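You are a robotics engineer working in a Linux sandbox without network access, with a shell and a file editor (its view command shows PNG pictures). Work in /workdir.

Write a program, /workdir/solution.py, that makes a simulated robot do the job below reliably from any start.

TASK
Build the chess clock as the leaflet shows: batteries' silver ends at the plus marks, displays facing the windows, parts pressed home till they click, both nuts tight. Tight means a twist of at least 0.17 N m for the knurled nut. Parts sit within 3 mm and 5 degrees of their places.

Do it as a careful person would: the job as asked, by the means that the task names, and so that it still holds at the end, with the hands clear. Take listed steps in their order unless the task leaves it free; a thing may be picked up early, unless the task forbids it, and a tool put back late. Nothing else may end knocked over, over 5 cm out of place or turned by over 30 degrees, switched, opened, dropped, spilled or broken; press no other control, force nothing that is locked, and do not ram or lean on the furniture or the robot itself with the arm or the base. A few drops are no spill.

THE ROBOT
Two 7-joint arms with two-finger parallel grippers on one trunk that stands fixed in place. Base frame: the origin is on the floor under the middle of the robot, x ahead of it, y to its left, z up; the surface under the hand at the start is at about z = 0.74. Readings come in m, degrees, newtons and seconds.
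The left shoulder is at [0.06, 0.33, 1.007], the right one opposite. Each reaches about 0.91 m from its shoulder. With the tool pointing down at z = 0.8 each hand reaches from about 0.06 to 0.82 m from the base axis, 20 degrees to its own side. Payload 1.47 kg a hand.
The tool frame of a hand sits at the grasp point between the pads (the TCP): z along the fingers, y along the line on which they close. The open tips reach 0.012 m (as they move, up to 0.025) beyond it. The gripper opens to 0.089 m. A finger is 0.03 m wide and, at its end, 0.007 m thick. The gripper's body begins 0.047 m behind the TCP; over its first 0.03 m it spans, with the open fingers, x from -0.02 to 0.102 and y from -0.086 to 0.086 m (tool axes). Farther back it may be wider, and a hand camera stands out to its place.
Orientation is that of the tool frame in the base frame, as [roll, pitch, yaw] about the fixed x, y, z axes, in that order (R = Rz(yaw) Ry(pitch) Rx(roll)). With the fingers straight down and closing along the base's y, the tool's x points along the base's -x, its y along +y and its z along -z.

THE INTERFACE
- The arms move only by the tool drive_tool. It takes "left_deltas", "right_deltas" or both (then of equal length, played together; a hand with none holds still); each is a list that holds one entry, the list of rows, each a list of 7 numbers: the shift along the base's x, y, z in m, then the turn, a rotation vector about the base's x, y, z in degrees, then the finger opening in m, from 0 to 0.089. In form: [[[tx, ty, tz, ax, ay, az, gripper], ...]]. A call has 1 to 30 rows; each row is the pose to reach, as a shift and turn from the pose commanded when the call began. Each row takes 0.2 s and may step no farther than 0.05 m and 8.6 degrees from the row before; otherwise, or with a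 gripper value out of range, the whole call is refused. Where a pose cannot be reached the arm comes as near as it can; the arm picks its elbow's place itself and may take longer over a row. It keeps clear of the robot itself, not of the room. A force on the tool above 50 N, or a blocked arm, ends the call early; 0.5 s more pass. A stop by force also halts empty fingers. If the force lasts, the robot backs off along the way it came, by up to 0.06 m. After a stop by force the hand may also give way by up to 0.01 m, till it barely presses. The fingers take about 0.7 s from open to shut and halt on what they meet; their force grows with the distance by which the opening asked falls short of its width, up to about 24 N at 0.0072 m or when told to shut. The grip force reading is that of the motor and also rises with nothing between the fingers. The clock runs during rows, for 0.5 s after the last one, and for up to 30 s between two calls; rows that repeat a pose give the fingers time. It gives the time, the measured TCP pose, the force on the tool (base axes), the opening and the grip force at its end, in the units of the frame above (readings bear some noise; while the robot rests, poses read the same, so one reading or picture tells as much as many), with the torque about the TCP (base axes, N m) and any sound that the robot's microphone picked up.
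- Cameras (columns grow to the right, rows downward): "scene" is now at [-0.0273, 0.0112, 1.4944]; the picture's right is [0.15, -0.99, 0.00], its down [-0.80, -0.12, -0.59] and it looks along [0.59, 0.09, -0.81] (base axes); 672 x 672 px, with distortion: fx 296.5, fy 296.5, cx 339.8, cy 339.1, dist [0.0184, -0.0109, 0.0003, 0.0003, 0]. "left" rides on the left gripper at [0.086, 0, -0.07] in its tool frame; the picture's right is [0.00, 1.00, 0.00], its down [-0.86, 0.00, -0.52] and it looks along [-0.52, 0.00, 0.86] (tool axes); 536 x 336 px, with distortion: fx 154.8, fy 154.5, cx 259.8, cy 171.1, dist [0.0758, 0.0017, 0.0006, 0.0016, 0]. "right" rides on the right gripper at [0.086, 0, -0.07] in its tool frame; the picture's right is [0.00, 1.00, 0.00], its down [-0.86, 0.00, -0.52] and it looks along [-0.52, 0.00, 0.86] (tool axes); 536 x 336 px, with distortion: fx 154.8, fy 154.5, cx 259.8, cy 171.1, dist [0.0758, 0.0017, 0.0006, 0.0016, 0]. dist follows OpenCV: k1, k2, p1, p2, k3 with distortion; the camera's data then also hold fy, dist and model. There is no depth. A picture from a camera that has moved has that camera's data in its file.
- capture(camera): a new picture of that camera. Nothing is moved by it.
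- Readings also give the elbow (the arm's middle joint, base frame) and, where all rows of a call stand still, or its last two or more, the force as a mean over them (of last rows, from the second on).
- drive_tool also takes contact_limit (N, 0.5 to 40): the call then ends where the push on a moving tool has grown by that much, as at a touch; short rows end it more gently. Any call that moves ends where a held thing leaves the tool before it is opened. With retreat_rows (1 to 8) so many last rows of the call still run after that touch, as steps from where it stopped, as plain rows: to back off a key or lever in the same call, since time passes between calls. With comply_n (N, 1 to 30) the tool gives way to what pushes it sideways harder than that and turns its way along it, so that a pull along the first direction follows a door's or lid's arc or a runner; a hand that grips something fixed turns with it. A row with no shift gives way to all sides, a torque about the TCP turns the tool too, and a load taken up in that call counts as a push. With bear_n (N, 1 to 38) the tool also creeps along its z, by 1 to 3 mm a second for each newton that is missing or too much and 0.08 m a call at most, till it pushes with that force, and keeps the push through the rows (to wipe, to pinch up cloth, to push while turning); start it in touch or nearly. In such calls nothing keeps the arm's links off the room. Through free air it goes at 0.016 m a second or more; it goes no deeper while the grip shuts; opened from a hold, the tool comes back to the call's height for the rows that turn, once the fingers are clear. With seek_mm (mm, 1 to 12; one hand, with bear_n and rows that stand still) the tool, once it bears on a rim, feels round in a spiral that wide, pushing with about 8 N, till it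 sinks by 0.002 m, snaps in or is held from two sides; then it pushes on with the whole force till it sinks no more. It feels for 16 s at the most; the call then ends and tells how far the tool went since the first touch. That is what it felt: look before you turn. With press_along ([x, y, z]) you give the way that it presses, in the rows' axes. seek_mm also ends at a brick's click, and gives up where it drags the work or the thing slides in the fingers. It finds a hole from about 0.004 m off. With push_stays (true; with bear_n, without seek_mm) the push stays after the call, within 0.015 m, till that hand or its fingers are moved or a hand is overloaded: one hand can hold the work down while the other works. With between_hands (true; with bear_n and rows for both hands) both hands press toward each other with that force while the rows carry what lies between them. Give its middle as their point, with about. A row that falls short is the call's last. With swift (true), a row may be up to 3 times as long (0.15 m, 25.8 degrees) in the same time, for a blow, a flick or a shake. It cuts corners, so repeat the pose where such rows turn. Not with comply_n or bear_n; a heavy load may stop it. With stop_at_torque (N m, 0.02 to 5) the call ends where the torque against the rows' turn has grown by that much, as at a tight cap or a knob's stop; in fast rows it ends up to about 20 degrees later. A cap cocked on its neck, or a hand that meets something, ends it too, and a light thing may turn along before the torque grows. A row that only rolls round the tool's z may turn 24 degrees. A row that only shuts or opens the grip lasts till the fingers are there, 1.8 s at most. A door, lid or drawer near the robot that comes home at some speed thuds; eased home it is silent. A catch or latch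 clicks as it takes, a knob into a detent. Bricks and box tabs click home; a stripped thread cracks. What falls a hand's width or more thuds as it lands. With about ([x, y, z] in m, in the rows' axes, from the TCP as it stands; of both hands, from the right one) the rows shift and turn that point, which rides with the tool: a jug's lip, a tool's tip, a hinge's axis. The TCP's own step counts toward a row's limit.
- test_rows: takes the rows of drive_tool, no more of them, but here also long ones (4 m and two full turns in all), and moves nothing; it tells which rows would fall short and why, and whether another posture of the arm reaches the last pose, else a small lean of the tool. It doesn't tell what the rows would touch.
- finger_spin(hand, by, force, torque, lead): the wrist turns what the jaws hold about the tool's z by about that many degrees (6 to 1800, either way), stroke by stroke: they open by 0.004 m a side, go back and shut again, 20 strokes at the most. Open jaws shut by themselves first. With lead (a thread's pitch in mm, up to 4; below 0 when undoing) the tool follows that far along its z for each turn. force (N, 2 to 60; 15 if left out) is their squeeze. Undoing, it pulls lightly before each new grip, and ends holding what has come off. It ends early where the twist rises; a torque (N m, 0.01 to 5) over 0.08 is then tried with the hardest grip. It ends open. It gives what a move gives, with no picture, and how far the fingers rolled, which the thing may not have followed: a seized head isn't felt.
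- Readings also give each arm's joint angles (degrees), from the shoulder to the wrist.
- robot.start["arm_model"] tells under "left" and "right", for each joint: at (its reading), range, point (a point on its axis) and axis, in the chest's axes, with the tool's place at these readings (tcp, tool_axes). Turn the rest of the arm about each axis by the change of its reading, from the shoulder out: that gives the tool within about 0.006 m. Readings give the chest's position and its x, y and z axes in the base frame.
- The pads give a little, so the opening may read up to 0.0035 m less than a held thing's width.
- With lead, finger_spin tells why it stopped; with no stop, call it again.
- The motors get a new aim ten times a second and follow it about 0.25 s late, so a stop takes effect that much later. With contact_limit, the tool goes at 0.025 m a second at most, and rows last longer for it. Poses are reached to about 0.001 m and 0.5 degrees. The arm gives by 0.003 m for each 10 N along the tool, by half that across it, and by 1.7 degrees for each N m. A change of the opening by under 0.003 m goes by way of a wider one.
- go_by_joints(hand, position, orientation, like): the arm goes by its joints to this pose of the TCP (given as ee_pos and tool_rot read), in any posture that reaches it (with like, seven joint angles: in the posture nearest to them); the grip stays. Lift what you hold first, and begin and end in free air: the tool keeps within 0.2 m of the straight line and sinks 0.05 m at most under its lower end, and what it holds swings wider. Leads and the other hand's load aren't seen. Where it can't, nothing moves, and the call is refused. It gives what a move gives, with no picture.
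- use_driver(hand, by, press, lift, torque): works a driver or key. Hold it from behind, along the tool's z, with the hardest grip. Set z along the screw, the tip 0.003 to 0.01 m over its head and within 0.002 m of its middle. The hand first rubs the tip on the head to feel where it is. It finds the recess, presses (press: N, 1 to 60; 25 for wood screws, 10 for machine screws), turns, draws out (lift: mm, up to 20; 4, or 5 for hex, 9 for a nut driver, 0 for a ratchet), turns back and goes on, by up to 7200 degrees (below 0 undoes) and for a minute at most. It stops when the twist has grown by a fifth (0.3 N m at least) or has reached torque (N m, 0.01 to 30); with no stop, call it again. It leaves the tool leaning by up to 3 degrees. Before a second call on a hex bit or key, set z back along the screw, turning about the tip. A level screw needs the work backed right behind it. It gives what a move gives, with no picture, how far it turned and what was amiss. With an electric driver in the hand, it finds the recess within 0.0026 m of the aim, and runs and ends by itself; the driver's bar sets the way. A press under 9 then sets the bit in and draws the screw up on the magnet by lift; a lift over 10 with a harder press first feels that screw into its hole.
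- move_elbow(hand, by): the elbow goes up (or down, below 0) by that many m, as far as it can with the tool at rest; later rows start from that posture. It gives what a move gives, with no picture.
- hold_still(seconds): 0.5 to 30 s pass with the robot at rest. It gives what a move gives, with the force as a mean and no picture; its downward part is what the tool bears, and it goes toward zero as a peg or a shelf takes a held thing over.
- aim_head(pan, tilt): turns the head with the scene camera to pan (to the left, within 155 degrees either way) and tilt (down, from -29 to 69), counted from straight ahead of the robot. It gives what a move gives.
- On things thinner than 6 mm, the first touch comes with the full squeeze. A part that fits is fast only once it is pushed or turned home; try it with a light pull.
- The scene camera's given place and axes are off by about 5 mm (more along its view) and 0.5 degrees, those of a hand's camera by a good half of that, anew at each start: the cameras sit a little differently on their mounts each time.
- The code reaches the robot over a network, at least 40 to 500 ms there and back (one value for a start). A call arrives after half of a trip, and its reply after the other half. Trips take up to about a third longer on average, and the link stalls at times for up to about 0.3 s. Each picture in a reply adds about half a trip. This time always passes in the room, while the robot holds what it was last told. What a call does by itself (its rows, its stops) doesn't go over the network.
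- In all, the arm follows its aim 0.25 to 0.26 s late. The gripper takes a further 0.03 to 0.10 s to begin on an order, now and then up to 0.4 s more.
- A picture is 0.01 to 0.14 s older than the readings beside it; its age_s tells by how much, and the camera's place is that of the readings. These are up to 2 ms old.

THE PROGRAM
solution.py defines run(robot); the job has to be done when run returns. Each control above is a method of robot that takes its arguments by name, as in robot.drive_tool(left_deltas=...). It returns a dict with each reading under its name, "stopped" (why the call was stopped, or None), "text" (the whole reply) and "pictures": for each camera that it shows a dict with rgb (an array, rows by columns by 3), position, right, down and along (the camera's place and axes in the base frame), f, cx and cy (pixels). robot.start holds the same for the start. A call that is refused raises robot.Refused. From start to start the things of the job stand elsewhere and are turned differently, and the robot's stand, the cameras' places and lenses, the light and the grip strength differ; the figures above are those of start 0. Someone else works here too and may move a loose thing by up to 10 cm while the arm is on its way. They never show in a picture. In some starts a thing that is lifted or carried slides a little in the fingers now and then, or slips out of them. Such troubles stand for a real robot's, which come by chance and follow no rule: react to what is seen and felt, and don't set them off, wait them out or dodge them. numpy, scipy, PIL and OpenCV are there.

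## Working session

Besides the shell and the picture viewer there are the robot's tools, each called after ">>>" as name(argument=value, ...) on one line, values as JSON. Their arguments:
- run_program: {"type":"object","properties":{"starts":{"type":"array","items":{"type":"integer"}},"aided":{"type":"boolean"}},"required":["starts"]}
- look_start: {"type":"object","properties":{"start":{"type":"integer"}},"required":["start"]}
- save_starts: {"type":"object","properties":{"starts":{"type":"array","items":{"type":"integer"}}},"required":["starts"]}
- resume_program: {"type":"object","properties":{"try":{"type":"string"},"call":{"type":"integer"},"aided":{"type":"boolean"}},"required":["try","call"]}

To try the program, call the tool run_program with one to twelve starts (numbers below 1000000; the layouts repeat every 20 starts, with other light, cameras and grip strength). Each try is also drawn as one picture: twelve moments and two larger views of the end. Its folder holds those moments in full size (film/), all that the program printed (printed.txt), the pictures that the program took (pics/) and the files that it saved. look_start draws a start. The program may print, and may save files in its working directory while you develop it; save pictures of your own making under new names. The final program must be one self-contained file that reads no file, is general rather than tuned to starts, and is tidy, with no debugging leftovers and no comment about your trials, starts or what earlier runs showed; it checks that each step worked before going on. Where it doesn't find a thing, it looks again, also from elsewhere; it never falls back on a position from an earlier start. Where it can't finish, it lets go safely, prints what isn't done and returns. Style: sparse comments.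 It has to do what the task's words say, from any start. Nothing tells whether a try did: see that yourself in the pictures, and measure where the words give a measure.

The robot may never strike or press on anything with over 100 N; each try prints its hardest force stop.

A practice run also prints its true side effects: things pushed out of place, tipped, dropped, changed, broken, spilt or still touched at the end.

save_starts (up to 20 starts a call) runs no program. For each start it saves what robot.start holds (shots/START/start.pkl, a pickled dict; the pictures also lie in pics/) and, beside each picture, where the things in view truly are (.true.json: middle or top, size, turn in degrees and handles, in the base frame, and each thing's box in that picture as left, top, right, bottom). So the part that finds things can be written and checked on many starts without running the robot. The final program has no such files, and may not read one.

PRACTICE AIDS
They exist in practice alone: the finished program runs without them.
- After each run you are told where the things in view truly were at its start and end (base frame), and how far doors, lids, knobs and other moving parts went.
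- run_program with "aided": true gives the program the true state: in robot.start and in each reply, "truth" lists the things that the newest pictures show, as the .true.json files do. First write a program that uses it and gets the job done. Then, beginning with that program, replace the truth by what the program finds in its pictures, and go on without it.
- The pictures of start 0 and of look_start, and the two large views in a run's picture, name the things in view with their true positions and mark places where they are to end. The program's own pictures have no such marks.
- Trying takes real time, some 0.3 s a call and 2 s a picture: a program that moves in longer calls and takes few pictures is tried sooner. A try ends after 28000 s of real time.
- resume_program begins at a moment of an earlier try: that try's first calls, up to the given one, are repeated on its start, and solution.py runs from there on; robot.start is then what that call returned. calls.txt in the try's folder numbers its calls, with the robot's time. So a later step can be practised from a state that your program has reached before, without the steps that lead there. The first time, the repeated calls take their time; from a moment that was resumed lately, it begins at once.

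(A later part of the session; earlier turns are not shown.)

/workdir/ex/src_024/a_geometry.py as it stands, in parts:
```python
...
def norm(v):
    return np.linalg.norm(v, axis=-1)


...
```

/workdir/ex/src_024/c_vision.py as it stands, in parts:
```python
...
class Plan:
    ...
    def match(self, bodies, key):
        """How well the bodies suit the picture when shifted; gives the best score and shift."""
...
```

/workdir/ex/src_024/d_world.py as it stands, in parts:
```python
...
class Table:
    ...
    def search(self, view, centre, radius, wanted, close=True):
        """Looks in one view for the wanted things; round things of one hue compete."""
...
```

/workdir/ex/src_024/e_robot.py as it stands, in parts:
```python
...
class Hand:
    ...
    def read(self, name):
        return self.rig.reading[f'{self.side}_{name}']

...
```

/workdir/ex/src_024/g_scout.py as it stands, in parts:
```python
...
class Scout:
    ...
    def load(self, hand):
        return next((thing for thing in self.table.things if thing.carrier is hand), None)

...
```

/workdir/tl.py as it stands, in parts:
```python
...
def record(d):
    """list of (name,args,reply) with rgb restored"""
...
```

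>>> run_program(starts=[1000,1001,1003,1005,1006,1007,1008,1009,1010,1011,1012,1019])

```text
start 1000: the program ran to its end; ended at 1261 s after 475 calls; force stops 0; side effects: none; picture: runs/024_start1000/film.png
truly, at the start (base frame, m): window panel middle [0.575, 0.405, 0.769], turned -106.0 degrees; long panel middle [0.623, 0.391, 0.769], turned -106.0 degrees; short panel middle [0.541, 0.469, 0.769], turned -106.0 degrees; short panel middle [0.512, 0.369, 0.769], turned -106.0 degrees; top panel middle [0.553, -0.177, 0.749], turned -131.0 degrees; timer module middle [0.602, -0.32, 0.747], turned -145.0 degrees; buzzer middle [0.41, 0.296, 0.748], turned -109.0 degrees; battery middle [0.399, 0.242, 0.747], turned -91.0 degrees; display module middle [0.332, 0.336, 0.762], turned -96.0 degrees; battery middle [0.414, 0.557, 0.747], turned 112.0 degrees; display module middle [0.323, 0.251, 0.762], turned -96.0 degrees; knurled nut middle [0.38, -0.126, 0.746], turned -55.0 degrees; knurled nut middle [0.391, -0.344, 0.746], turned 54.0 degrees; large button middle [0.401, 0.083, 0.748], turned 116.0 degrees; large button middle [0.652, 0.122, 0.748], turned -139.0 degrees; small button middle [0.398, 0.014, 0.748], turned 22.0 degrees
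truly, at the end (base frame, m): window panel middle [0.447, 0.099, 0.775], turned 92.0 degrees; short panel middle [0.489, 0.014, 0.775], turned -178.0 degrees; top panel middle [0.485, 0.1, 0.809], turned -88.0 degrees; display module middle [0.458, 0.054, 0.771], turned -88.0 degrees; display module middle [0.454, 0.142, 0.771], turned -88.0 degrees; knurled nut middle [0.522, 0.188, 0.811], turned -50.0 degrees; knurled nut middle [0.529, 0.014, 0.811], turned 98.0 degrees; large button middle [0.484, 0.152, 0.815], turned -2.0 degrees; large button middle [0.488, 0.048, 0.815], turned -63.0 degrees; small button middle [0.456, 0.098, 0.815], turned -21.0 degrees; small button middle [0.516, 0.101, 0.815], turned 113.0 degrees; battery holder middle [0.335, 0.45, 0.743], turned -90.0 degrees; display holder middle [0.328, 0.294, 0.744], turned -96.0 degrees; panel rack middle [0.575, 0.405, 0.748], turned -106.0 degrees
[473] DONE red button board 486.14 99.51 740.09 0.00 0.00 2.21 
The clock is built.

start 1001: the program ran to its end; ended at 1237 s after 467 calls; force stops 0; side effects: clk display0 on the floor; picture: runs/024_start1001/film.png
truly, at the start (base frame, m): window panel middle [0.514, 0.148, 0.769], turned -95.0 degrees; long panel middle [0.563, 0.144, 0.769], turned -95.0 degrees; short panel middle [0.469, 0.205, 0.769], turned -95.0 degrees; short panel middle [0.459, 0.101, 0.769], turned -95.0 degrees; top panel middle [0.55, -0.535, 0.749], turned 76.0 degrees; timer module middle [0.4, -0.155, 0.747], turned -158.0 degrees; buzzer middle [0.362, -0.545, 0.748], turned -42.0 degrees; battery middle [0.318, 0.002, 0.747], turned 11.0 degrees; display module middle [0.363, 0.159, 0.762], turned -97.0 degrees; battery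 middle [0.398, 0.241, 0.747], turned -35.0 degrees; display module middle [0.352, 0.074, 0.762], turned -97.0 degrees; knurled nut middle [0.447, -0.316, 0.746], turned 159.0 degrees; knurled nut middle [0.403, -0.425, 0.746], turned -64.0 degrees; large button middle [0.41, -0.257, 0.748], turned -70.0 degrees; large button middle [0.328, -0.197, 0.748], turned 125.0 degrees; small button middle [0.593, -0.223, 0.748], turned 136.0 degrees
truly, at the end (base frame, m): window panel middle [0.514, 0.148, 0.769], turned -95.0 degrees; long panel middle [0.563, 0.144, 0.769], turned -95.0 degrees; short panel middle [0.469, 0.205, 0.769], turned -95.0 degrees; short panel middle [0.459, 0.101, 0.769], turned -95.0 degrees; top panel middle [0.55, -0.535, 0.749], turned 76.0 degrees; timer module middle [0.485, -0.113, 0.76], turned -90.0 degrees; buzzer middle [0.485, -0.075, 0.761], turned 89.0 degrees; battery middle [0.513, -0.141, 0.759], turned -90.0 degrees; display module middle [0.366, -0.017, 0.003], turned -26.0 degrees; battery middle [0.513, -0.057, 0.759], turned -90.0 degrees; display module middle [0.455, -0.055, 0.771], turned -90.0 degrees; knurled nut middle [0.447, -0.316, 0.746], turned 159.0 degrees; knurled nut middle [0.403, -0.425, 0.746], turned -64.0 degrees; large button middle [0.41, -0.257, 0.748], turned -70.0 degrees; large button middle [0.328, -0.197, 0.748], turned 125.0 degrees; small button middle [0.593, -0.223, 0.748], turned 136.0 degrees
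t panel, short panel, top panel, nut, nut, white button, black button, yellow button, red button
   [466] go_by_ l {'hand': 'left', 'position': [0.2949, 0.1102, 0.9809], 'orientation': [180.0, -0.1, 66.1], 'like': [43.0749143649933, 10, 0, 100, 0, 75, 109.31050094292749]} F[0.4, 0.4, -0.4] w0.0001

start 1003: the program ran to its end; ended at 1351 s after 555 calls; force stops 0; side effects: none; picture: runs/024_start1003/film.png
truly, at the start (base frame, m): window panel middle [0.576, 0.32, 0.769], turned -72.0 degrees; long panel middle [0.623, 0.336, 0.769], turned -72.0 degrees; short panel middle [0.512, 0.353, 0.769], turned -72.0 degrees; short panel middle [0.545, 0.255, 0.769], turned -72.0 degrees; top panel middle [0.566, -0.152, 0.749], turned -173.0 degrees; timer module middle [0.449, -0.002, 0.747], turned 129.0 degrees; buzzer middle [0.372, -0.416, 0.748], turned -46.0 degrees; battery middle [0.355, 0.474, 0.747], turned -32.0 degrees; display module middle [0.356, 0.276, 0.762], turned -95.0 degrees; battery middle [0.439, 0.159, 0.747], turned 164.0 degrees; display module middle [0.349, 0.191, 0.762], turned -95.0 degrees; knurled nut middle [0.39, -0.276, 0.746], turned -179.0 degrees; knurled nut middle [0.38, -0.113, 0.746], turned 152.0 degrees; large button middle [0.395, 0.007, 0.748], turned -20.0 degrees; large button middle [0.449, -0.344, 0.748], turned 81.0 degrees; small button middle [0.378, -0.321, 0.748], turned -140.0 degrees
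truly, at the end (base frame, m): window panel middle [0.497, 0.052, 0.775], turned -90.0 degrees; short panel middle [0.536, -0.034, 0.775], turned 0.0 degrees; short panel middle [0.535, 0.138, 0.775], turned 0.0 degrees; top panel middle [0.535, 0.052, 0.809], turned -90.0 degrees; display module middle [0.506, 0.007, 0.771], turned -90.0 degrees; display module middle [0.506, 0.096, 0.772], turned -90.0 degrees; knurled nut middle [0.576, -0.035, 0.811], turned -166.0 degrees; knurled nut middle [0.575, 0.139, 0.811], turned 125.0 degrees; large button middle [0.535, 0.104, 0.815], turned -36.0 degrees; large button middle [0.536, 0.0, 0.815], turned 141.0 degrees; small button middle [0.506, 0.051, 0.815], turned -141.0 degrees; small button middle [0.566, 0.052, 0.815], turned -134.0 degrees; battery holder middle [0.385, 0.4, 0.743], turned -90.0 degrees; display holder middle [0.353, 0.233, 0.744], turned -95.0 degrees
[553] DONE red button board 535.74 51.94 740.05 0.00 0.00 0.18 
The clock is built.

start 1005: the program ran to its end; ended at 1896 s after 631 calls; force stops 0; side effects: none; picture: runs/024_start1005/film.png
truly, at the start (base frame, m): window panel middle [0.659, 0.201, 0.769], turned -81.0 degrees; long panel middle [0.709, 0.208, 0.769], turned -81.0 degrees; short panel middle [0.602, 0.245, 0.769], turned -81.0 degrees; short panel middle [0.618, 0.142, 0.769], turned -81.0 degrees; top panel middle [0.687, -0.358, 0.749], turned 11.0 degrees; timer module middle [0.483, -0.109, 0.747], turned 10.0 degrees; buzzer middle [0.54, -0.158, 0.748], turned -34.0 degrees; battery middle [0.548, 0.216, 0.747], turned 85.0 degrees; display module middle [0.462, 0.127, 0.762], turned -102.0 degrees; battery middle [0.713,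 0.032, 0.747], turned 46.0 degrees; display module middle [0.444, 0.043, 0.762], turned -102.0 degrees; knurled nut middle [0.533, -0.412, 0.746], turned 3.0 degrees; knurled nut middle [0.593, -0.493, 0.746], turned 5.0 degrees; large button middle [0.638, -0.253, 0.748], turned -179.0 degrees; large button middle [0.446, -0.434, 0.748], turned 155.0 degrees; small button middle [0.483, -0.288, 0.748], turned 11.0 degrees
truly, at the end (base frame, m): window panel middle [0.588, -0.111, 0.775], turned -91.0 degrees; long panel middle [0.666, -0.113, 0.775], turned -91.0 degrees; short panel middle [0.625, -0.197, 0.775], turned -2.0 degrees; short panel middle [0.629, -0.025, 0.775], turned -2.0 degrees; top panel middle [0.628, -0.112, 0.809], turned -92.0 degrees; timer module middle [0.627, -0.125, 0.76], turned 89.0 degrees; buzzer middle [0.628, -0.088, 0.761], turned -1.0 degrees; battery middle [0.656, -0.071, 0.759], turned -91.0 degrees; display module middle [0.596, -0.155, 0.771], turned -92.0 degrees; battery middle [0.653, -0.155, 0.759], turned -91.0 degrees; display module middle [0.598, -0.067, 0.771], turned -91.0 degrees; knurled nut middle [0.669, -0.026, 0.811], turned 39.0 degrees; knurled nut middle [0.665, -0.2, 0.811], turned 23.0 degrees; large button middle [0.628, -0.06, 0.815], turned -38.0 degrees; large button middle [0.625, -0.164, 0.815], turned -146.0 degrees; small button middle [0.597, -0.111, 0.815], turned 10.0 degrees
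[630] DONE red button board 627.18 -111.65 739.77 0.00 0.00 -1.65 
The clock is built.

start 1006: the program ran to its end; ended at 2529 s after 861 calls; force stops 0; side effects: clk knob on the floor; picture: runs/024_start1006/film.png
truly, at the start (base frame, m): window panel middle [0.734, 0.325, 0.769], turned -93.0 degrees; long panel middle [0.784, 0.323, 0.769], turned -93.0 degrees; short panel middle [0.686, 0.379, 0.769], turned -93.0 degrees; short panel middle [0.681, 0.276, 0.769], turned -93.0 degrees; top panel middle [0.739, -0.226, 0.749], turned 117.0 degrees; timer module middle [0.532, -0.267, 0.747], turned 165.0 degrees; buzzer middle [0.462, -0.387, 0.748], turned 125.0 degrees; battery middle [0.573, 0.548, 0.747], turned -59.0 degrees; display module middle [0.562, 0.3, 0.762], turned -91.0 degrees; battery middle [0.599, 0.429, 0.747], turned 7.0 degrees; display module middle [0.561, 0.214, 0.762], turned -91.0 degrees; knurled nut middle [0.551, -0.133, 0.746], turned 168.0 degrees; knurled nut middle [0.473, -0.201, 0.746], turned -31.0 degrees; large button middle [0.545, -0.05, 0.748], turned 122.0 degrees; large button middle [0.607, -0.197, 0.748], turned 98.0 degrees; small button middle [0.452, -0.006, 0.748], turned 65.0 degrees
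truly, at the end (base frame, m): window panel middle [0.593, 0.049, 0.775], turned 89.0 degrees; long panel middle [0.671, 0.047, 0.775], turned -91.0 degrees; short panel middle [0.629, -0.038, 0.775], turned 178.0 degrees; short panel middle [0.634, 0.134, 0.775], turned -1.0 degrees; top panel middle [0.632, 0.048, 0.809], turned -92.0 degrees; display module middle [0.6, 0.004, 0.772], turned -91.0 degrees; display module middle [0.602, 0.092, 0.772], turned -91.0 degrees; knurled nut middle [0.669, -0.04, 0.811], turned -165.0 degrees; knurled nut middle [0.673, 0.134, 0.811], turned -35.0 degrees; large button middle [0.633, 0.1, 0.815], turned 23.0 degrees; large button middle [0.63, -0.004, 0.815], turned 141.0 degrees; small button middle [0.447, -0.004, 0.748], turned 66.0 degrees; battery holder middle [0.485, 0.4, 0.743], turned -90.0 degrees
[859]   resolve 0.1 1.64 0.09 599 -0.49 [0.7814 0.295  0.7641] 180 
Stopped at the yellow button: it is nowhere to be seen. Not fitted: yellow button, red button

start 1007: the program ran to its end; ended at 1323 s after 496 calls; force stops 0; side effects: none; picture: runs/024_start1007/film.png
truly, at the start (base frame, m): window panel middle [0.567, 0.214, 0.769], turned -92.0 degrees; long panel middle [0.617, 0.212, 0.769], turned -92.0 degrees; short panel middle [0.519, 0.267, 0.769], turned -92.0 degrees; short panel middle [0.515, 0.163, 0.769], turned -92.0 degrees; top panel middle [0.66, -0.273, 0.749], turned 64.0 degrees; timer module middle [0.472, -0.309, 0.747], turned 38.0 degrees; buzzer middle [0.709, -0.048, 0.748], turned 133.0 degrees; battery middle [0.677, 0.139, 0.747], turned 173.0 degrees; display module middle [0.432, 0.132, 0.762], turned -95.0 degrees; battery middle [0.741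, 0.048, 0.747], turned -22.0 degrees; display module middle [0.425, 0.046, 0.762], turned -95.0 degrees; knurled nut middle [0.502, -0.413, 0.746], turned 119.0 degrees; knurled nut middle [0.413, -0.418, 0.746], turned 98.0 degrees; large button middle [0.663, 0.072, 0.748], turned 100.0 degrees; large button middle [0.724, -0.126, 0.748], turned -51.0 degrees; small button middle [0.47, -0.122, 0.748], turned 18.0 degrees
truly, at the end (base frame, m): window panel middle [0.549, -0.046, 0.775], turned -88.0 degrees; short panel middle [0.591, -0.131, 0.775], turned 2.0 degrees; top panel middle [0.589, -0.044, 0.809], turned -88.0 degrees; display module middle [0.559, -0.09, 0.771], turned -88.0 degrees; display module middle [0.557, -0.002, 0.771], turned -88.0 degrees; knurled nut middle [0.631, -0.131, 0.811], turned 144.0 degrees; knurled nut middle [0.625, 0.043, 0.811], turned 134.0 degrees; large button middle [0.586, 0.007, 0.815], turned 26.0 degrees; large button middle [0.59, -0.097, 0.815], turned -50.0 degrees; small button middle [0.558, -0.046, 0.815], turned -11.0 degrees; small button middle [0.618, -0.044, 0.815], turned 16.0 degrees; battery holder middle [0.435, 0.3, 0.743], turned -90.0 degrees
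[495] DONE red button board 587.97 -45.08 739.89 0.00 0.00 1.66 
The clock is built.

start 1008: the program ran to its end; ended at 1797 s after 565 calls; force stops 0; side effects: none; picture: runs/024_start1008/film.png
truly, at the start (base frame, m): window panel middle [0.585, 0.204, 0.769], turned -74.0 degrees; long panel middle [0.633, 0.218, 0.769], turned -74.0 degrees; short panel middle [0.523, 0.241, 0.769], turned -74.0 degrees; short panel middle [0.551, 0.141, 0.769], turned -74.0 degrees; top panel middle [0.582, -0.334, 0.749], turned -92.0 degrees; timer module middle [0.69, -0.303, 0.747], turned -48.0 degrees; buzzer middle [0.387, -0.407, 0.748], turned 78.0 degrees; battery middle [0.45, 0.385, 0.747], turned 109.0 degrees; display module middle [0.342, 0.139, 0.762], turned -81.0 degrees; battery middle [0.453, 0.077, 0.747], turned -123.0 degrees; display module middle [0.356, 0.054, 0.762], turned -81.0 degrees; knurled nut middle [0.477, -0.334, 0.746], turned -44.0 degrees; knurled nut middle [0.469, -0.425, 0.746], turned -121.0 degrees; large button middle [0.401, -0.308, 0.748], turned 91.0 degrees; large button middle [0.593, -0.521, 0.748], turned -8.0 degrees; small button middle [0.685, -0.168, 0.748], turned 123.0 degrees
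truly, at the end (base frame, m): window panel middle [0.498, -0.047, 0.775], turned -89.0 degrees; short panel middle [0.537, -0.134, 0.775], turned 0.0 degrees; short panel middle [0.536, 0.037, 0.775], turned 1.0 degrees; top panel middle [0.537, -0.048, 0.809], turned -90.0 degrees; display module middle [0.507, -0.093, 0.771], turned -90.0 degrees; display module middle [0.506, -0.005, 0.771], turned -89.0 degrees; knurled nut middle [0.576, 0.039, 0.811], turned 59.0 degrees; knurled nut middle [0.577, -0.135, 0.811], turned -103.0 degrees; large button middle [0.536, 0.004, 0.815], turned 152.0 degrees; large button middle [0.537, -0.1, 0.815], turned 68.0 degrees; small button middle [0.507, -0.049, 0.815], turned -12.0 degrees; small button middle [0.567, -0.048, 0.815], turned -127.0 degrees; battery holder middle [0.391, 0.33, 0.743], turned -88.0 degrees
[564] DONE red button board 536.75 -48.24 740.46 0.00 0.00 0.32 
The clock is built.

start 1009: the program ran to its end; ended at 1939 s after 705 calls; force stops 0; side effects: none; picture: runs/024_start1009/film.png
truly, at the start (base frame, m): window panel middle [0.65, 0.265, 0.769], turned -103.0 degrees; long panel middle [0.699, 0.254, 0.769], turned -103.0 degrees; short panel middle [0.613, 0.327, 0.769], turned -103.0 degrees; short panel middle [0.59, 0.225, 0.769], turned -103.0 degrees; top panel middle [0.792, -0.205, 0.749], turned 67.0 degrees; timer module middle [0.609, -0.126, 0.747], turned 16.0 degrees; buzzer middle [0.541, -0.012, 0.748], turned -20.0 degrees; battery middle [0.451, 0.059, 0.747], turned 137.0 degrees; display module middle [0.531, 0.282, 0.762], turned -90.0 degrees; battery middle [0.539, 0.47, 0.747], turned -19.0 degrees; display module middle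 [0.531, 0.196, 0.762], turned -90.0 degrees; knurled nut middle [0.442, -0.217, 0.746], turned 74.0 degrees; knurled nut middle [0.582, -0.303, 0.746], turned -7.0 degrees; large button middle [0.775, 0.102, 0.748], turned 62.0 degrees; large button middle [0.827, -0.032, 0.748], turned -13.0 degrees; small button middle [0.607, -0.185, 0.748], turned 41.0 degrees
truly, at the end (base frame, m): window panel middle [0.596, 0.052, 0.775], turned 90.0 degrees; long panel middle [0.675, 0.052, 0.775], turned 90.0 degrees; short panel middle [0.636, -0.035, 0.775], turned 180.0 degrees; top panel middle [0.636, 0.051, 0.809], turned -90.0 degrees; display module middle [0.606, 0.007, 0.771], turned -90.0 degrees; display module middle [0.605, 0.095, 0.771], turned -90.0 degrees; knurled nut middle [0.676, -0.036, 0.811], turned 108.0 degrees; knurled nut middle [0.675, 0.138, 0.811], turned 10.0 degrees; large button middle [0.635, 0.103, 0.815], turned 115.0 degrees; large button middle [0.636, -0.001, 0.815], turned 3.0 degrees; small button middle [0.606, 0.051, 0.815], turned 26.0 degrees; small button middle [0.666, 0.051, 0.815], turned 29.0 degrees; battery holder middle [0.485, 0.4, 0.743], turned -90.0 degrees
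[703] DONE red button board 635.92 51.57 739.70 0.00 0.00 0.08 
The clock is built.

start 1010: the program ran to its end; ended at 1601 s after 540 calls; force stops 0; side effects: none; picture: runs/024_start1010/film.png
truly, at the start (base frame, m): window panel middle [0.533, 0.283, 0.769], turned -89.0 degrees; long panel middle [0.583, 0.284, 0.769], turned -89.0 degrees; short panel middle [0.482, 0.334, 0.769], turned -89.0 degrees; short panel middle [0.485, 0.23, 0.769], turned -89.0 degrees; top panel middle [0.611, -0.23, 0.749], turned 92.0 degrees; timer module middle [0.689, 0.024, 0.747], turned 0.0 degrees; buzzer middle [0.323, 0.232, 0.748], turned 46.0 degrees; battery middle [0.574, 0.431, 0.747], turned -36.0 degrees; display module middle [0.384, 0.286, 0.762], turned -87.0 degrees; battery middle [0.692, 0.182, 0.747], turned -123.0 degrees; display module middle [0.388, 0.2, 0.762], turned -87.0 degrees; knurled nut middle [0.376, -0.097, 0.746], turned -60.0 degrees; knurled nut middle [0.484, -0.247, 0.746], turned -126.0 degrees; large button middle [0.39, 0.078, 0.748], turned 15.0 degrees; large button middle [0.565, -0.374, 0.748], turned -142.0 degrees; small button middle [0.732, -0.006, 0.748], turned 168.0 degrees
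truly, at the end (base frame, m): window panel middle [0.495, 0.046, 0.775], turned -90.0 degrees; short panel middle [0.535, -0.039, 0.775], turned 0.0 degrees; top panel middle [0.535, 0.047, 0.809], turned -90.0 degrees; display module middle [0.505, 0.003, 0.771], turned -91.0 degrees; display module middle [0.505, 0.091, 0.771], turned -90.0 degrees; knurled nut middle [0.575, 0.134, 0.811], turned -55.0 degrees; knurled nut middle [0.574, -0.04, 0.811], turned -109.0 degrees; large button middle [0.535, 0.099, 0.815], turned 0.0 degrees; large button middle [0.535, -0.005, 0.815], turned -83.0 degrees; small button middle [0.505, 0.047, 0.815], turned -42.0 degrees; small button middle [0.565, 0.047, 0.815], turned -165.0 degrees; battery holder middle [0.385, 0.4, 0.743], turned -90.0 degrees; display holder middle [0.386, 0.243, 0.744], turned -87.0 degrees
[539] DONE red button board 534.27 46.65 739.91 0.00 0.00 -0.11 
The clock is built.

start 1011: the program ran to its end; ended at 1386 s after 511 calls; force stops 0; side effects: none; picture: runs/024_start1011/film.png
truly, at the start (base frame, m): window panel middle [0.51, 0.269, 0.769], turned -99.0 degrees; long panel middle [0.56, 0.261, 0.769], turned -99.0 degrees; short panel middle [0.469, 0.328, 0.769], turned -99.0 degrees; short panel middle [0.453, 0.226, 0.769], turned -99.0 degrees; top panel middle [0.69, -0.319, 0.749], turned 93.0 degrees; timer module middle [0.285, -0.021, 0.747], turned 82.0 degrees; buzzer middle [0.562, -0.112, 0.748], turned 18.0 degrees; battery middle [0.529, 0.115, 0.747], turned -165.0 degrees; display module middle [0.321, 0.144, 0.762], turned -85.0 degrees; battery middle [0.445, 0.086, 0.747], turned -161.0 degrees; display module middle [0.329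, 0.059, 0.762], turned -85.0 degrees; knurled nut middle [0.359, -0.235, 0.746], turned -129.0 degrees; knurled nut middle [0.336, -0.532, 0.746], turned 94.0 degrees; large button middle [0.396, -0.085, 0.748], turned -145.0 degrees; large button middle [0.568, -0.178, 0.748], turned 168.0 degrees; small button middle [0.469, -0.227, 0.748], turned 84.0 degrees
truly, at the end (base frame, m): window panel middle [0.447, -0.047, 0.775], turned 89.0 degrees; short panel middle [0.485, -0.133, 0.775], turned 179.0 degrees; top panel middle [0.487, -0.046, 0.809], turned -91.0 degrees; display module middle [0.455, -0.091, 0.771], turned -91.0 degrees; display module middle [0.456, -0.003, 0.771], turned -91.0 degrees; knurled nut middle [0.527, 0.04, 0.811], turned 159.0 degrees; knurled nut middle [0.525, -0.134, 0.811], turned 147.0 degrees; large button middle [0.486, 0.005, 0.815], turned -41.0 degrees; large button middle [0.485, -0.099, 0.815], turned -117.0 degrees; small button middle [0.456, -0.046, 0.815], turned 67.0 degrees; small button middle [0.516, -0.047, 0.815], turned -166.0 degrees; battery holder middle [0.335, 0.3, 0.743], turned -90.0 degrees; panel rack middle [0.51, 0.269, 0.748], turned -99.0 degrees
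[510] DONE red button board 486.82 -46.96 739.92 0.00 0.00 -0.83 
The clock is built.

start 1012: the program ran to its end; ended at 1527 s after 569 calls; force stops 0; side effects: none; picture: runs/024_start1012/film.png
truly, at the start (base frame, m): window panel middle [0.751, 0.28, 0.769], turned -85.0 degrees; long panel middle [0.8, 0.284, 0.769], turned -85.0 degrees; short panel middle [0.696, 0.328, 0.769], turned -85.0 degrees; short panel middle [0.705, 0.224, 0.769], turned -85.0 degrees; top panel middle [0.696, -0.398, 0.749], turned -88.0 degrees; timer module middle [0.754, -0.048, 0.747], turned -83.0 degrees; buzzer middle [0.508, -0.3, 0.748], turned 31.0 degrees; battery middle [0.469, 0.262, 0.747], turned -177.0 degrees; display module middle [0.529, 0.194, 0.762], turned -82.0 degrees; battery middle [0.591, 0.355, 0.747], turned 145.0 degrees; display module middle [0.541, 0.109, 0.762], turned -82.0 degrees; knurled nut middle [0.49, -0.357, 0.746], turned 30.0 degrees; knurled nut middle [0.54, -0.357, 0.746], turned -82.0 degrees; large button middle [0.558, -0.522, 0.748], turned -106.0 degrees; large button middle [0.509, -0.004, 0.748], turned -39.0 degrees; small button middle [0.543, -0.101, 0.748], turned 42.0 degrees
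truly, at the end (base frame, m): window panel middle [0.594, -0.004, 0.775], turned -88.0 degrees; long panel middle [0.672, 0.0, 0.775], turned -88.0 degrees; short panel middle [0.636, -0.088, 0.775], turned 2.0 degrees; top panel middle [0.633, -0.001, 0.809], turned -88.0 degrees; display module middle [0.604, -0.046, 0.771], turned -88.0 degrees; display module middle [0.601, 0.041, 0.771], turned -87.0 degrees; knurled nut middle [0.676, -0.087, 0.811], turned 29.0 degrees; knurled nut middle [0.669, 0.087, 0.811], turned -60.0 degrees; large button middle [0.63, 0.05, 0.815], turned -29.0 degrees; large button middle [0.635, -0.053, 0.815], turned -7.0 degrees; small button middle [0.602, -0.003, 0.815], turned -1.0 degrees; small button middle [0.662, 0.0, 0.815], turned 162.0 degrees; battery holder middle [0.504, 0.319, 0.743], turned -78.0 degrees
[567] DONE red button board 632.27 -1.49 739.63 0.00 0.00 2.30 
The clock is built.

start 1019: the program ran to its end; ended at 1466 s after 539 calls; force stops 0; side effects: none; picture: runs/024_start1019/film.png
truly, at the start (base frame, m): window panel middle [0.659, 0.256, 0.769], turned -98.0 degrees; long panel middle [0.709, 0.248, 0.769], turned -98.0 degrees; short panel middle [0.618, 0.314, 0.769], turned -98.0 degrees; short panel middle [0.602, 0.211, 0.769], turned -98.0 degrees; top panel middle [0.671, -0.455, 0.749], turned -160.0 degrees; timer module middle [0.767, -0.3, 0.747], turned -56.0 degrees; buzzer middle [0.501, -0.128, 0.748], turned -55.0 degrees; battery middle [0.571, 0.118, 0.747], turned -150.0 degrees; display module middle [0.493, 0.177, 0.762], turned -101.0 degrees; battery middle [0.772, 0.032, 0.747], turned 179.0 degrees; display module middle [0.476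, 0.092, 0.762], turned -101.0 degrees; knurled nut middle [0.477, -0.305, 0.746], turned 39.0 degrees; knurled nut middle [0.523, -0.388, 0.746], turned 95.0 degrees; large button middle [0.594, -0.309, 0.748], turned -133.0 degrees; large button middle [0.684, -0.21, 0.748], turned 43.0 degrees; small button middle [0.515, -0.232, 0.748], turned -151.0 degrees
truly, at the end (base frame, m): window panel middle [0.594, -0.048, 0.775], turned 92.0 degrees; long panel middle [0.673, -0.046, 0.775], turned 92.0 degrees; short panel middle [0.636, -0.133, 0.775], turned -178.0 degrees; top panel middle [0.634, -0.047, 0.809], turned -88.0 degrees; display module middle [0.605, -0.093, 0.771], turned -88.0 degrees; display module middle [0.602, -0.005, 0.771], turned -89.0 degrees; knurled nut middle [0.671, 0.041, 0.811], turned 31.0 degrees; knurled nut middle [0.676, -0.133, 0.811], turned 104.0 degrees; large button middle [0.632, 0.004, 0.815], turned -72.0 degrees; large button middle [0.635, -0.099, 0.815], turned 134.0 degrees; small button middle [0.603, -0.048, 0.815], turned -163.0 degrees; small button middle [0.663, -0.047, 0.815], turned 125.0 degrees; battery holder middle [0.485, 0.3, 0.743], turned -90.0 degrees
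[538] DONE red button board 633.37 -47.01 739.85 0.00 0.00 1.44 
The clock is built.
```

```bash
cd /workdir; mkdir -p keep/024 && cp -r runs/024_* keep/024/; cat /tmp/f0.txt /tmp/f1.txt; M='LODGED\|NUDGE\|FEEL' ./ev 024 1000 1001 1003 1005 1006 1007 1008 1009 1010 1011 1012 1019
```

```text
016_1 717 display  FOUND  e69.3 tilt 90 90 0.743 0.1 2.93 0.93 1433 0.29 13s
017_11 489 nut  none  e110.3 tilt 90 0 0.811 0.1 1.86 0.22 508 -0.07 27s
017_4 186 white button  none  e0.8 tilt 0 0 0.748 0.1 2.46 0.82 474 0.0 21s
51 ok
016_12 314 battery  none  e1.9 tilt 7 69 0.765 0 2.18 0.49 571 0.33 80s
016_5 384 short panel  FOUND  e106.3 tilt 89 0 0.769 0 2.39 0.67 482 0.57 21s
016_5 738 short panel  none  e40.6 tilt 90 0 0.772 0.1 1.95 0.15 498 0.49 13s
017_4 232 yellow button  FOUND  e56.5 tilt 0 0 0.748 0.1 2.66 0.92 323 0.66 37s
49 ok
== 1000
[86] FEEL [ 13.7 -13.2] 2.6
== 1001
[109] TROUBLE timer it has left the fingers
[122] FOUND timer [ 0.400 -0.155 0.747] 0 
[150] TROUBLE battery it is not between the fingers
[250] TROUBLE display it has left the fingers
Stopped at the display: it is nowhere to be seen. Not fitted: display, long panel, window panel, short panel, 
== 1003
[82] SETDOWN buzzer [ 0.367 -0.189 0.740] 0.0 2.563
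[118] FEEL [ 14.7 -12.8] 2.2
[511] TROUBLE yellow button it is not between the fingers
[515] TROUBLE yellow button it is not where it was
== 1005
[71] TROUBLE buzzer it is not between the fingers
[75] TROUBLE buzzer it is not where it was
[94] SETDOWN buzzer [ 0.515 -0.028 0.739] 8.537e-07 2.754
[130] FEEL [ 13.7 -14.2] 3.0
[153] TROUBLE timer it did not enter
[192] SETDOWN timer [0.547 0.059 0.739] 0.0 3.665
[210] FOUND timer [0.548 0.06 0.746] 0 
[341] TROUBLE display it has moved in the fingers
== 1006
[73] SETDOWN buzzer [ 0.467 -0.118 0.740] 8.537e-07 2.807
[216] TROUBLE display it has moved in the fingers
[262] TROUBLE display it has left the fingers
[275] FOUND display [0.543 0.013 0.743] 90 
[293] HANDOVER display 
[299] taken 0.007
[533] TROUBLE white button it has left the fingers
[598] FOUND white button [ 0.581 -0.010 0.753 ] 157 
[609] HANDOVER white button 
[617] taken 0.011
[627] taken 0.020
[649] taken 0.019
[659] taken 0.0
[663] SETDOWN white button [ 0.477 -0.126 0.740] 0.0 2.855e-07
[664] TROUBLE white button it has left the fingers
[676] FOUND white button [ 0.493 -0.038 0.754] 90 
[701] HANDOVER white button 
[711] taken 0.029
[755] TROUBLE yellow button it has left the fingers
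Stopped at the yellow button: it is nowhere to be seen. Not fitted: yellow button, red button
== 1007
[79] FEEL [ 14.1 -13.2] 3.7
[297] TROUBLE short panel something is in its way
== 1008
[73] TROUBLE buzzer it has left the fingers
[116] FOUND buzzer [ 0.393 -0.345 0.748] 0 
[145] FEEL [ 14.6 -12.9] 4.5
[246] TROUBLE display it has moved in the fingers
[539] TROUBLE red button it has moved in the fingers
== 1009
[111] FEEL [ 27.9 -13. ] 3.5
[133] TROUBLE timer it has moved in the fingers
[205] TROUBLE battery it is not between the fingers
[211] TROUBLE battery it is not where it was
[227] TROUBLE battery it has moved in the fingers
[344] TROUBLE window panel it did not enter
[432] PLAN top panel 5.47 RELAY
[447] SETDOWN top panel [ 0.683 -0.405 0.739] 0.0 1.994
[468] TROUBLE top panel it has moved in the fingers
[482] SETDOWN top panel [ 0.683 -0.405 0.739] 0.0 1.860
[496] FOUND top panel [ 0.684 -0.405 0.749] 0 
[523] PLAN nut 1.09 RELAY
[535] SETDOWN nut [ 0.475 -0.117 0.739] 0.0 7.296e-08
== 1010
[88] SETDOWN buzzer [ 0.366 -0.246 0.739] 0.0 2.548
[127] FEEL [ 13.8 -13.7] 3.5
== 1011
[92] SETDOWN buzzer [ 0.317 -0.162 0.739] 8.537e-07 2.543
[124] FEEL [ 14.6 -13.2] 3.7
[488] TROUBLE red button it has moved in the fingers
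== 1012
[74] TROUBLE buzzer it is not between the fingers
[78] TROUBLE buzzer it is not where it was
[111] FEEL [ 28.2 -27.6] 5.0
[116] PLAN timer 15.28 RELAY
[127] SETDOWN timer [ 0.466 -0.176 0.739] 0.0 3.495
[400] PLAN nut 1.05 RELAY
[414] SETDOWN nut [ 0.474 -0.120 0.739] 0.0 9.432e-08
== 1019
[337] TROUBLE short panel it did not enter
[393] PLAN nut 1.0 RELAY
[403] SETDOWN nut [ 0.474 -0.033 0.739] 0.0 9.277e-07
```

```bash
cd /workdir; ./sl 024 1001 236 268 170 | grep -v settled; ./sl 024 1006 740 770 170 | grep -v settled; cat > ex/calls.py <<'E'
import sys,pickle,numpy as np
r,s,a,b=sys.argv[1:5];f=open(f'keep/{r}/{r}_start{s}/record.pkl','rb');i=0
np.set_printoptions(precision=3,suppress=True,linewidth=200)
while i<=int(b):
    name,arg,o=pickle.load(f)
    if i>=int(a) and name!='capture':
        h=arg.get('hand') or ('left' if 'left_deltas' in arg else 'right');rows=(arg.get(h+'_deltas') or [[]])[0]
        print(i,name[:6],h[0],len(rows),'t',o['t'],o[h+'_ee_pos'],o[h+'_tool_rot'],o[h+'_width'],(o['stopped'] or '')[:60],[l for l in o['text'].split('\n') if 'heard' in l])
    i+=1
E
python3 ex/calls.py 024 1001 245 253; python3 ex/calls.py 024 1006 750 757
```

```text
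[236] between True 0.88 286 0.55 -0.16 0.09
[237] gripped display 0.0069 [-0.0751 -0.323 0.541 ] [0.9, 0.3, 0.4]
[239] hold display 0.97 67 [0.3 0.1 0.1] [0. 0.01 0.01] 
[246] shown 0.86 554 1.30 0.82 0.30 0.46 -0.18 0.14 
[249] onward False 0.1 False
 [250] l {} F[0.4, -0.1, -2.1] w0.0 heard: thud, thud, thud, thud | r11: the held thing left the tool; the commanded pose is now the measured one
The display: it has left the fingers.
[250] TROUBLE display it has left the fingers
[250] LOST display [ 0.4443 -0.0865 0.9012]
[265] resolve 0.12 1.79 0.2 454 -0.19 [ 0.4564 -0.1438 0.7715] 0 
[265] resolve 0.1 1.8 0.22 476 -0.2 [ 0.4563 -0.1468 0.7775] 180 
[265] resolve 0.1 1.85 0.22 565 -0.2 [ 0.4556 -0.1465 0.7775] 180 
 [740] r seek F[1.0, -0.1, 1.9] w0.0297 went: [-0.0008, -0.0009, -0.0066] | heard: snap | r3: sank; the commanded pose is now the measured one
[740] seek 1.43 -0.08 0.05 -0.30 0.05 0.27
[744] verify black button 1.0 165 0.6
[744] DONE black button board 631.62 47.92 740.08 0.00 0.00 -1.47 
[744] PLAN yellow button 2.32 ('right', 0.033, ([ 0.45, -0.27, 0.77, 186.59, 2.07, -7.73]), '-8.25 0.00 28.91 0.00 172.00 0.00') 
[751] between True 0.88 137 0.25 0.01 -0.00
[752] gripped yellow button 0.0167 [0.122 0.2229 0.315 ] [-0.2, 0.1, 0.5]
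[754] hold yellow button 0.75 103 [0.4 0. 0.2] [ 0. -0.02 0. ] 
[754] onward True 0.0 False
 [755] r {} F[-0.5, 1.7, -1.2] w0.0001 heard: thud | r11: the held thing left the tool; the commanded pose is now the measured one
The yellow button: it has left the fingers.
[755] TROUBLE yellow button it has left the fingers
[755] LOST yellow button [ 0.5612 -0.0949 0.8516]
[768] resolve 0.1 1.66 0.0 507 0.0 [ 0.5596 -0.0921 0.7484] 90 
[768] resolve 0.1 1.7 0.0 610 0.0 [ 0.5622 -0.0964 0.7481] 180 
[768] resolve 0.1 1.7 0.0 611 0.0 [ 0.5619 -0.0957 0.7481] 180 
245 drive_ l 6 t 562.0 [0.4195, -0.0998, 1.0335] [-180.0, 0.3, 25.0] 0.007  []
247 drive_ l 10 t 570.0 [0.4193, 0.0605, 1.0257] [180.0, 0.2, 0.1] 0.007  []
248 drive_ r 22 t 575.0 [0.3193, -0.5625, 0.9974] [-176.8, 2.5, -38.9] 0.0198  []
249 drive_ r 4 t 576.3 [0.3154, -0.5824, 0.9997] [-179.7, 0.1, -44.4] 0.0198  []
250 drive_ l 16 t 579.0 [0.4437, -0.0857, 0.9283] [179.3, 1.0, -65.5] 0.0 stopped in row 11 (left hand): the held thing left the tool; ['heard: thud, thud, thud, thud']
251 drive_ l 2 t 580.0 [0.4443, -0.0848, 0.9305] [179.5, 0.7, -65.2] 0.0042  []
252 drive_ l 22 t 585.0 [0.3152, 0.5856, 1.0023] [-179.8, -0.2, 45.5] 0.0042  []
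253 drive_ l 2 t 586.0 [0.3152, 0.5854, 1.0023] [-179.8, -0.2, 45.5] 0.0042  []
750 drive_ r 3 t 2177.8 [0.4455, -0.2718, 0.7695] [179.9, -8.2, 15.0] 0.0336  []
752 drive_ r 2 t 2179.9 [0.4454, -0.2718, 0.7694] [179.9, -8.2, 15.0] 0.0167  []
753 drive_ r 4 t 2181.5 [0.4453, -0.2713, 0.7895] [179.9, -8.2, 15.0] 0.0167  []
755 drive_ r 18 t 2185.0 [0.5647, -0.093, 0.8731] [179.5, -7.9, 18.2] 0.0001 stopped in row 11 (right hand): the held thing left the tool ['heard: thud']
756 drive_ r 2 t 2186.4 [0.5658, -0.0962, 0.8747] [179.4, -7.9, 17.9] 0.004  []
757 drive_ r 4 t 2188.0 [0.5657, -0.0962, 0.8987] [179.4, -7.9, 18.0] 0.004  []
```

View /workdir/keep/024/024_start1001/film.png

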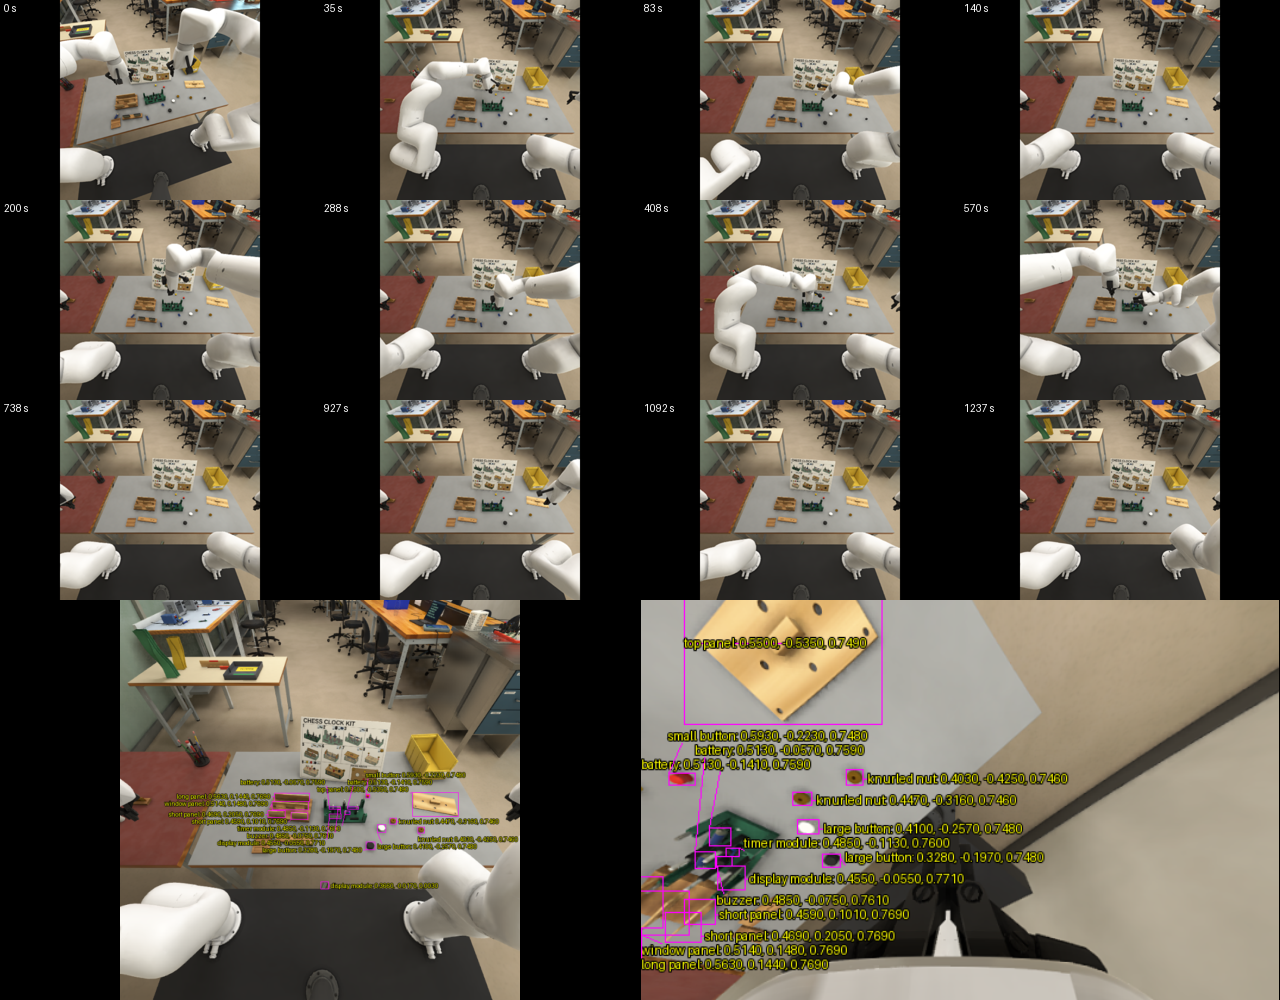

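```bash
cd /workdir; cat > ex/slips.py <<'E'
import glob,re,numpy as np
num=lambda s:np.array(re.findall(r'-?\d+\.?\d*',s),float)
for d in sorted(glob.glob('keep/01[3-9]/*')+glob.glob('keep/02*/*')):
    L=open(d+'/log.txt').read().split('\n')
    for i,l in enumerate(L):
        m=re.match(r'\[(\d+)\] LOST ([a-z ]+) (\[.*\])',l)
        if m and not any('DROP' in x for x in L[max(0,i-5):i]):
            p=num(m[3]);nx=next((x for x in L[i:] if re.search('FOUND|DEFEAT|Stopped',x)),'')
            f=re.search(r'FOUND [a-z ]+ (\[.*?\]) (\d+)',nx)
            print(d[9:].replace('_start','/'),m[1],m[2][:8],'h',round((p[2]-.74)*100),'x',round(p[0],2),'->',f'd {np.linalg.norm((num(f[1])-p)[:2])*100:.0f} tilt {f[2]}' if f else 'GONE')
E
python3 ex/slips.py | column -c 200; for s in keep/024/*; do grep -B3 "shown" $s/log.txt | grep -E "hold|shown" | sed 's/  */ /g' | awk -v s=${s: -4} '/hold/{h=$0} /shown/{print s,h,"|",$0}'; done | cut -c1-150
```

```text
1001 [210] hold display 0.97 61 [-0.4 -0. 0. ] [ 0. 0. -0.]  | [217] shown 0.85 558 1.35 0.95 0.77 0.34 0.05 0.02 
1001 [239] hold display 0.97 67 [0.3 0.1 0.1] [0. 0.01 0.01]  | [246] shown 0.86 554 1.30 0.82 0.30 0.46 -0.18 0.14 
1005 [155] hold timer 0.53 170 [-0.2 1.1 0. ] [0. 0.06 0.01]  | [163] shown 0.74 314 -0.04 0.18 0.84 -0.07 -1.05 0.13 
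1005 [173] hold timer 0.47 182 [-0.1 1. 0. ] [0. 0.04 0. ]  | [181] shown 0.67 286 -0.18 -0.21 0.23 0.04 -0.15 -0.01 
1005 [303] hold display 0.97 59 [-0.3 0.2 0. ] [0. 0. 0.02]  | [312] shown 0.81 575 0.89 0.80 0.29 0.35 -0.05 -0.10 
1005 [343] hold display 0.97 39 [-0.2 0.1 0.1] [-0. 0.02 0.01]  | [350] shown 0.94 557 -0.59 -0.19 0.32 0.28 0.43 0.64 
1006 [132] hold timer 0.35 189 [-1.4 0.1 -0.2] [ 0. 0.08 -0.01]  | [139] shown 0.7 287 1.63 -0.12 -1.05 0.01 -1.91 0.09 
1006 [218] hold display 0.92 63 [0.2 0. 0. ] [0. 0.01 0. ]  | [225] shown 0.83 564 0.07 0.30 0.15 0.26 -0.21 -0.41 
1006 [251] hold display 0.98 66 [-0.3 0.2 0.1] [-0. 0.02 0.02]  | [258] shown 0.82 570 1.04 0.55 0.54 0.25 -0.20 -0.45 
1006 [293] hold display 0.86 362 [ 0. -0.3 -0.1] [ 0. 0.12 -0.04]  | [297] shown 0.9 450 1.18 -0.79 0.41 0.12 -0.10 0.19 
1006 [306] hold display 1.0 70 [-0.6 0.4 0.1] [-0. 0.02 0.04]  | [315] shown 0.85 555 0.71 0.98 -0.26 0.21 -0.64 -0.47 
1006 [609] hold white button 0.87 45 [ 0.6 -0.4 0.1] [ 0. 0.01 -0. ]  | [614] shown 0.53 277 -0.53 0.78 2.44 -0.03 -5.32 -0.00 
1006 [621] hold white button 0.63 173 [-0.5 -0.2 -0.1] [-0. 0. 0.]  | [625] shown 0.52 295 -0.70 -0.33 0.37 -0.00 -0.01 0.00 
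1006 [631] hold white button 0.55 175 [0.2 0. 0.1] [-0. 0. 0.]  | [638] shown 0.29 305 4.42 0.05 30.95 0.08 -55.37 0.01 
1006 [631] hold white button 0.55 175 [0.2 0. 0.1] [-0. 0. 0.]  | [647] shown 0.57 304 -1.21 -0.43 1.99 -0.03 1.64 0.01 
1006 [653] hold white button 0.62 176 [-0.2 -0. 0.3] [-0. 0.04 0. ]  | [657] shown 0.62 295 -0.12 -0.17 12.28 179.92 -0.00 3.05 
1006 [689] hold white button 0.52 63 [-0.4 -0.6 -0.1] [-0. 0. -0.02]  | [696] shown 0.52 261 0.17 0.30 -0.37 0.35 -0.24 0.06 
1006 [689] hold white button 0.52 63 [-0.4 -0.6 -0.1] [-0. 0. -0.02]  | [706] shown 0.77 222 1.47 -0.05 0.54 0.08 0.01 0.04 
1007 [169] hold display 1.0 63 [-0.6 -0. -0. ] [ 0. 0. -0.]  | [176] shown 0.88 558 0.78 0.87 0.32 0.23 0.07 -0.23 
1007 [197] hold display 0.95 64 [-0.6 -0.1 0. ] [ 0. 0.01 -0.01]  | [204] shown 0.88 554 0.33 0.63 0.26 0.25 0.17 -0.09 
1007 [299] hold short panel 0.84 82 [0.3 0.2 0. ] [ 0.01 0. -0. ]  | [306] shown 0.85 278 -1.25 -0.86 -3.19 -0.49 2.37 -0.19 
1008 [248] hold display 0.68 40 [ 0.1 -0.1 0. ] [-0. -0. -0.01]  | [255] shown 0.77 557 0.71 0.91 -4.99 0.50 0.60 -0.29 
1008 [541] hold red button 0.46 105 [ 0.5 -0. 0.2] [-0. -0.01 0. ]  | [550] shown 0.71 180 0.46 -0.60 -1.24 -0.02 -8.22 -0.00 
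1009 [135] hold timer 0.52 194 [0.7 0.4 0.2] [ 0. 0.05 -0.02]  | [143] shown 0.5 307 0.35 0.86 0.33 0.04 -2.24 0.21 
1009 [171] hold battery 0.36 117 [-0.3 0.2 0. ] [0. 0.1 0.01]  | [178] shown 0.97 113 1.33 -0.07 0.80 0.00 -0.85 -0.14 
1009 [229] hold battery 0.7 80 [0.2 0.4 0.1] [-0. 0.04 0.06]  | [238] shown 0.76 133 -1.07 -0.88 0.92 -0.02 0.86 -0.00 
1009 [346] hold window panel 0.65 40 [ 0. 0.1 -0. ] [ 0. 0. -0.06]  | [353] shown 0.74 601 5.80 -0.43 2.01 -0.39 -5.15 -0.08 
1009 [379] hold short panel 0.37 113 [-0.3 0.3 -0.1] [ 0. -0.01 0.02]  | [386] shown 0.81 281 0.62 -0.65 -0.05 -0.72 -0.34 -0.20 
1009 [470] hold top panel 0.17 379 [0.8 0.5 0.3] [-0. 0.01 -0.11]  | [479] shown 0.88 743 0.02 -0.59 -6.52 -0.14 0.11 0.30 
1009 [616] hold white button 0.42 144 [-0.1 0.2 -0.2] [0. 0. 0.01]  | [626] shown 0.82 289 0.04 0.38 -0.21 0.27 -2.51 0.01 
1010 [191] hold battery 0.43 144 [-0.5 0.2 0. ] [ 0. 0.1 -0.03]  | [198] shown 0.67 147 0.73 1.03 1.72 -0.00 0.44 0.13 
1010 [499] hold yellow button 0.34 105 [-0.1 -0.2 0. ] [-0. -0.01 -0. ]  | [506] shown 0.61 175 0.23 -0.53 -0.34 0.05 -8.43 -0.03 
1011 [490] hold red button 0.52 91 [-0.3 -0.3 0.1] [ 0. -0.02 0. ]  | [499] shown 0.65 188 1.16 -0.40 -0.90 -0.01 -7.46 0.01 
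1019 [143] hold battery 0.39 154 [-0.4 0. 0.2] [0. 0.07 0.03]  | [150] shown 0.82 143 -0.07 0.41 -0.10 0.01 -0.45 0.14 
1019 [180] hold display 1.0 59 [-0.6 0.3 -0. ] [-0. 0. 0.03]  | [187] shown 0.73 555 1.27 1.21 0.37 0.61 0.23 0.39 
1019 [210] hold display 0.95 66 [-0.1 0.2 0.1] [0. 0.01 0.03]  | [217] shown 0.75 554 0.68 1.31 0.53 0.32 -0.28 -0.12 
1019 [339] hold short panel 0.74 61 [-0. 0.2 0. ] [-0.01 -0. 0.02]  | [346] shown 0.91 222 10.02 -0.06 5.07 -0.06 -8.32 0.14 bash: column: command not found
Exception ignored on flushing sys.stdout:
BrokenPipeError: [Errno 32] Broken pipe
```

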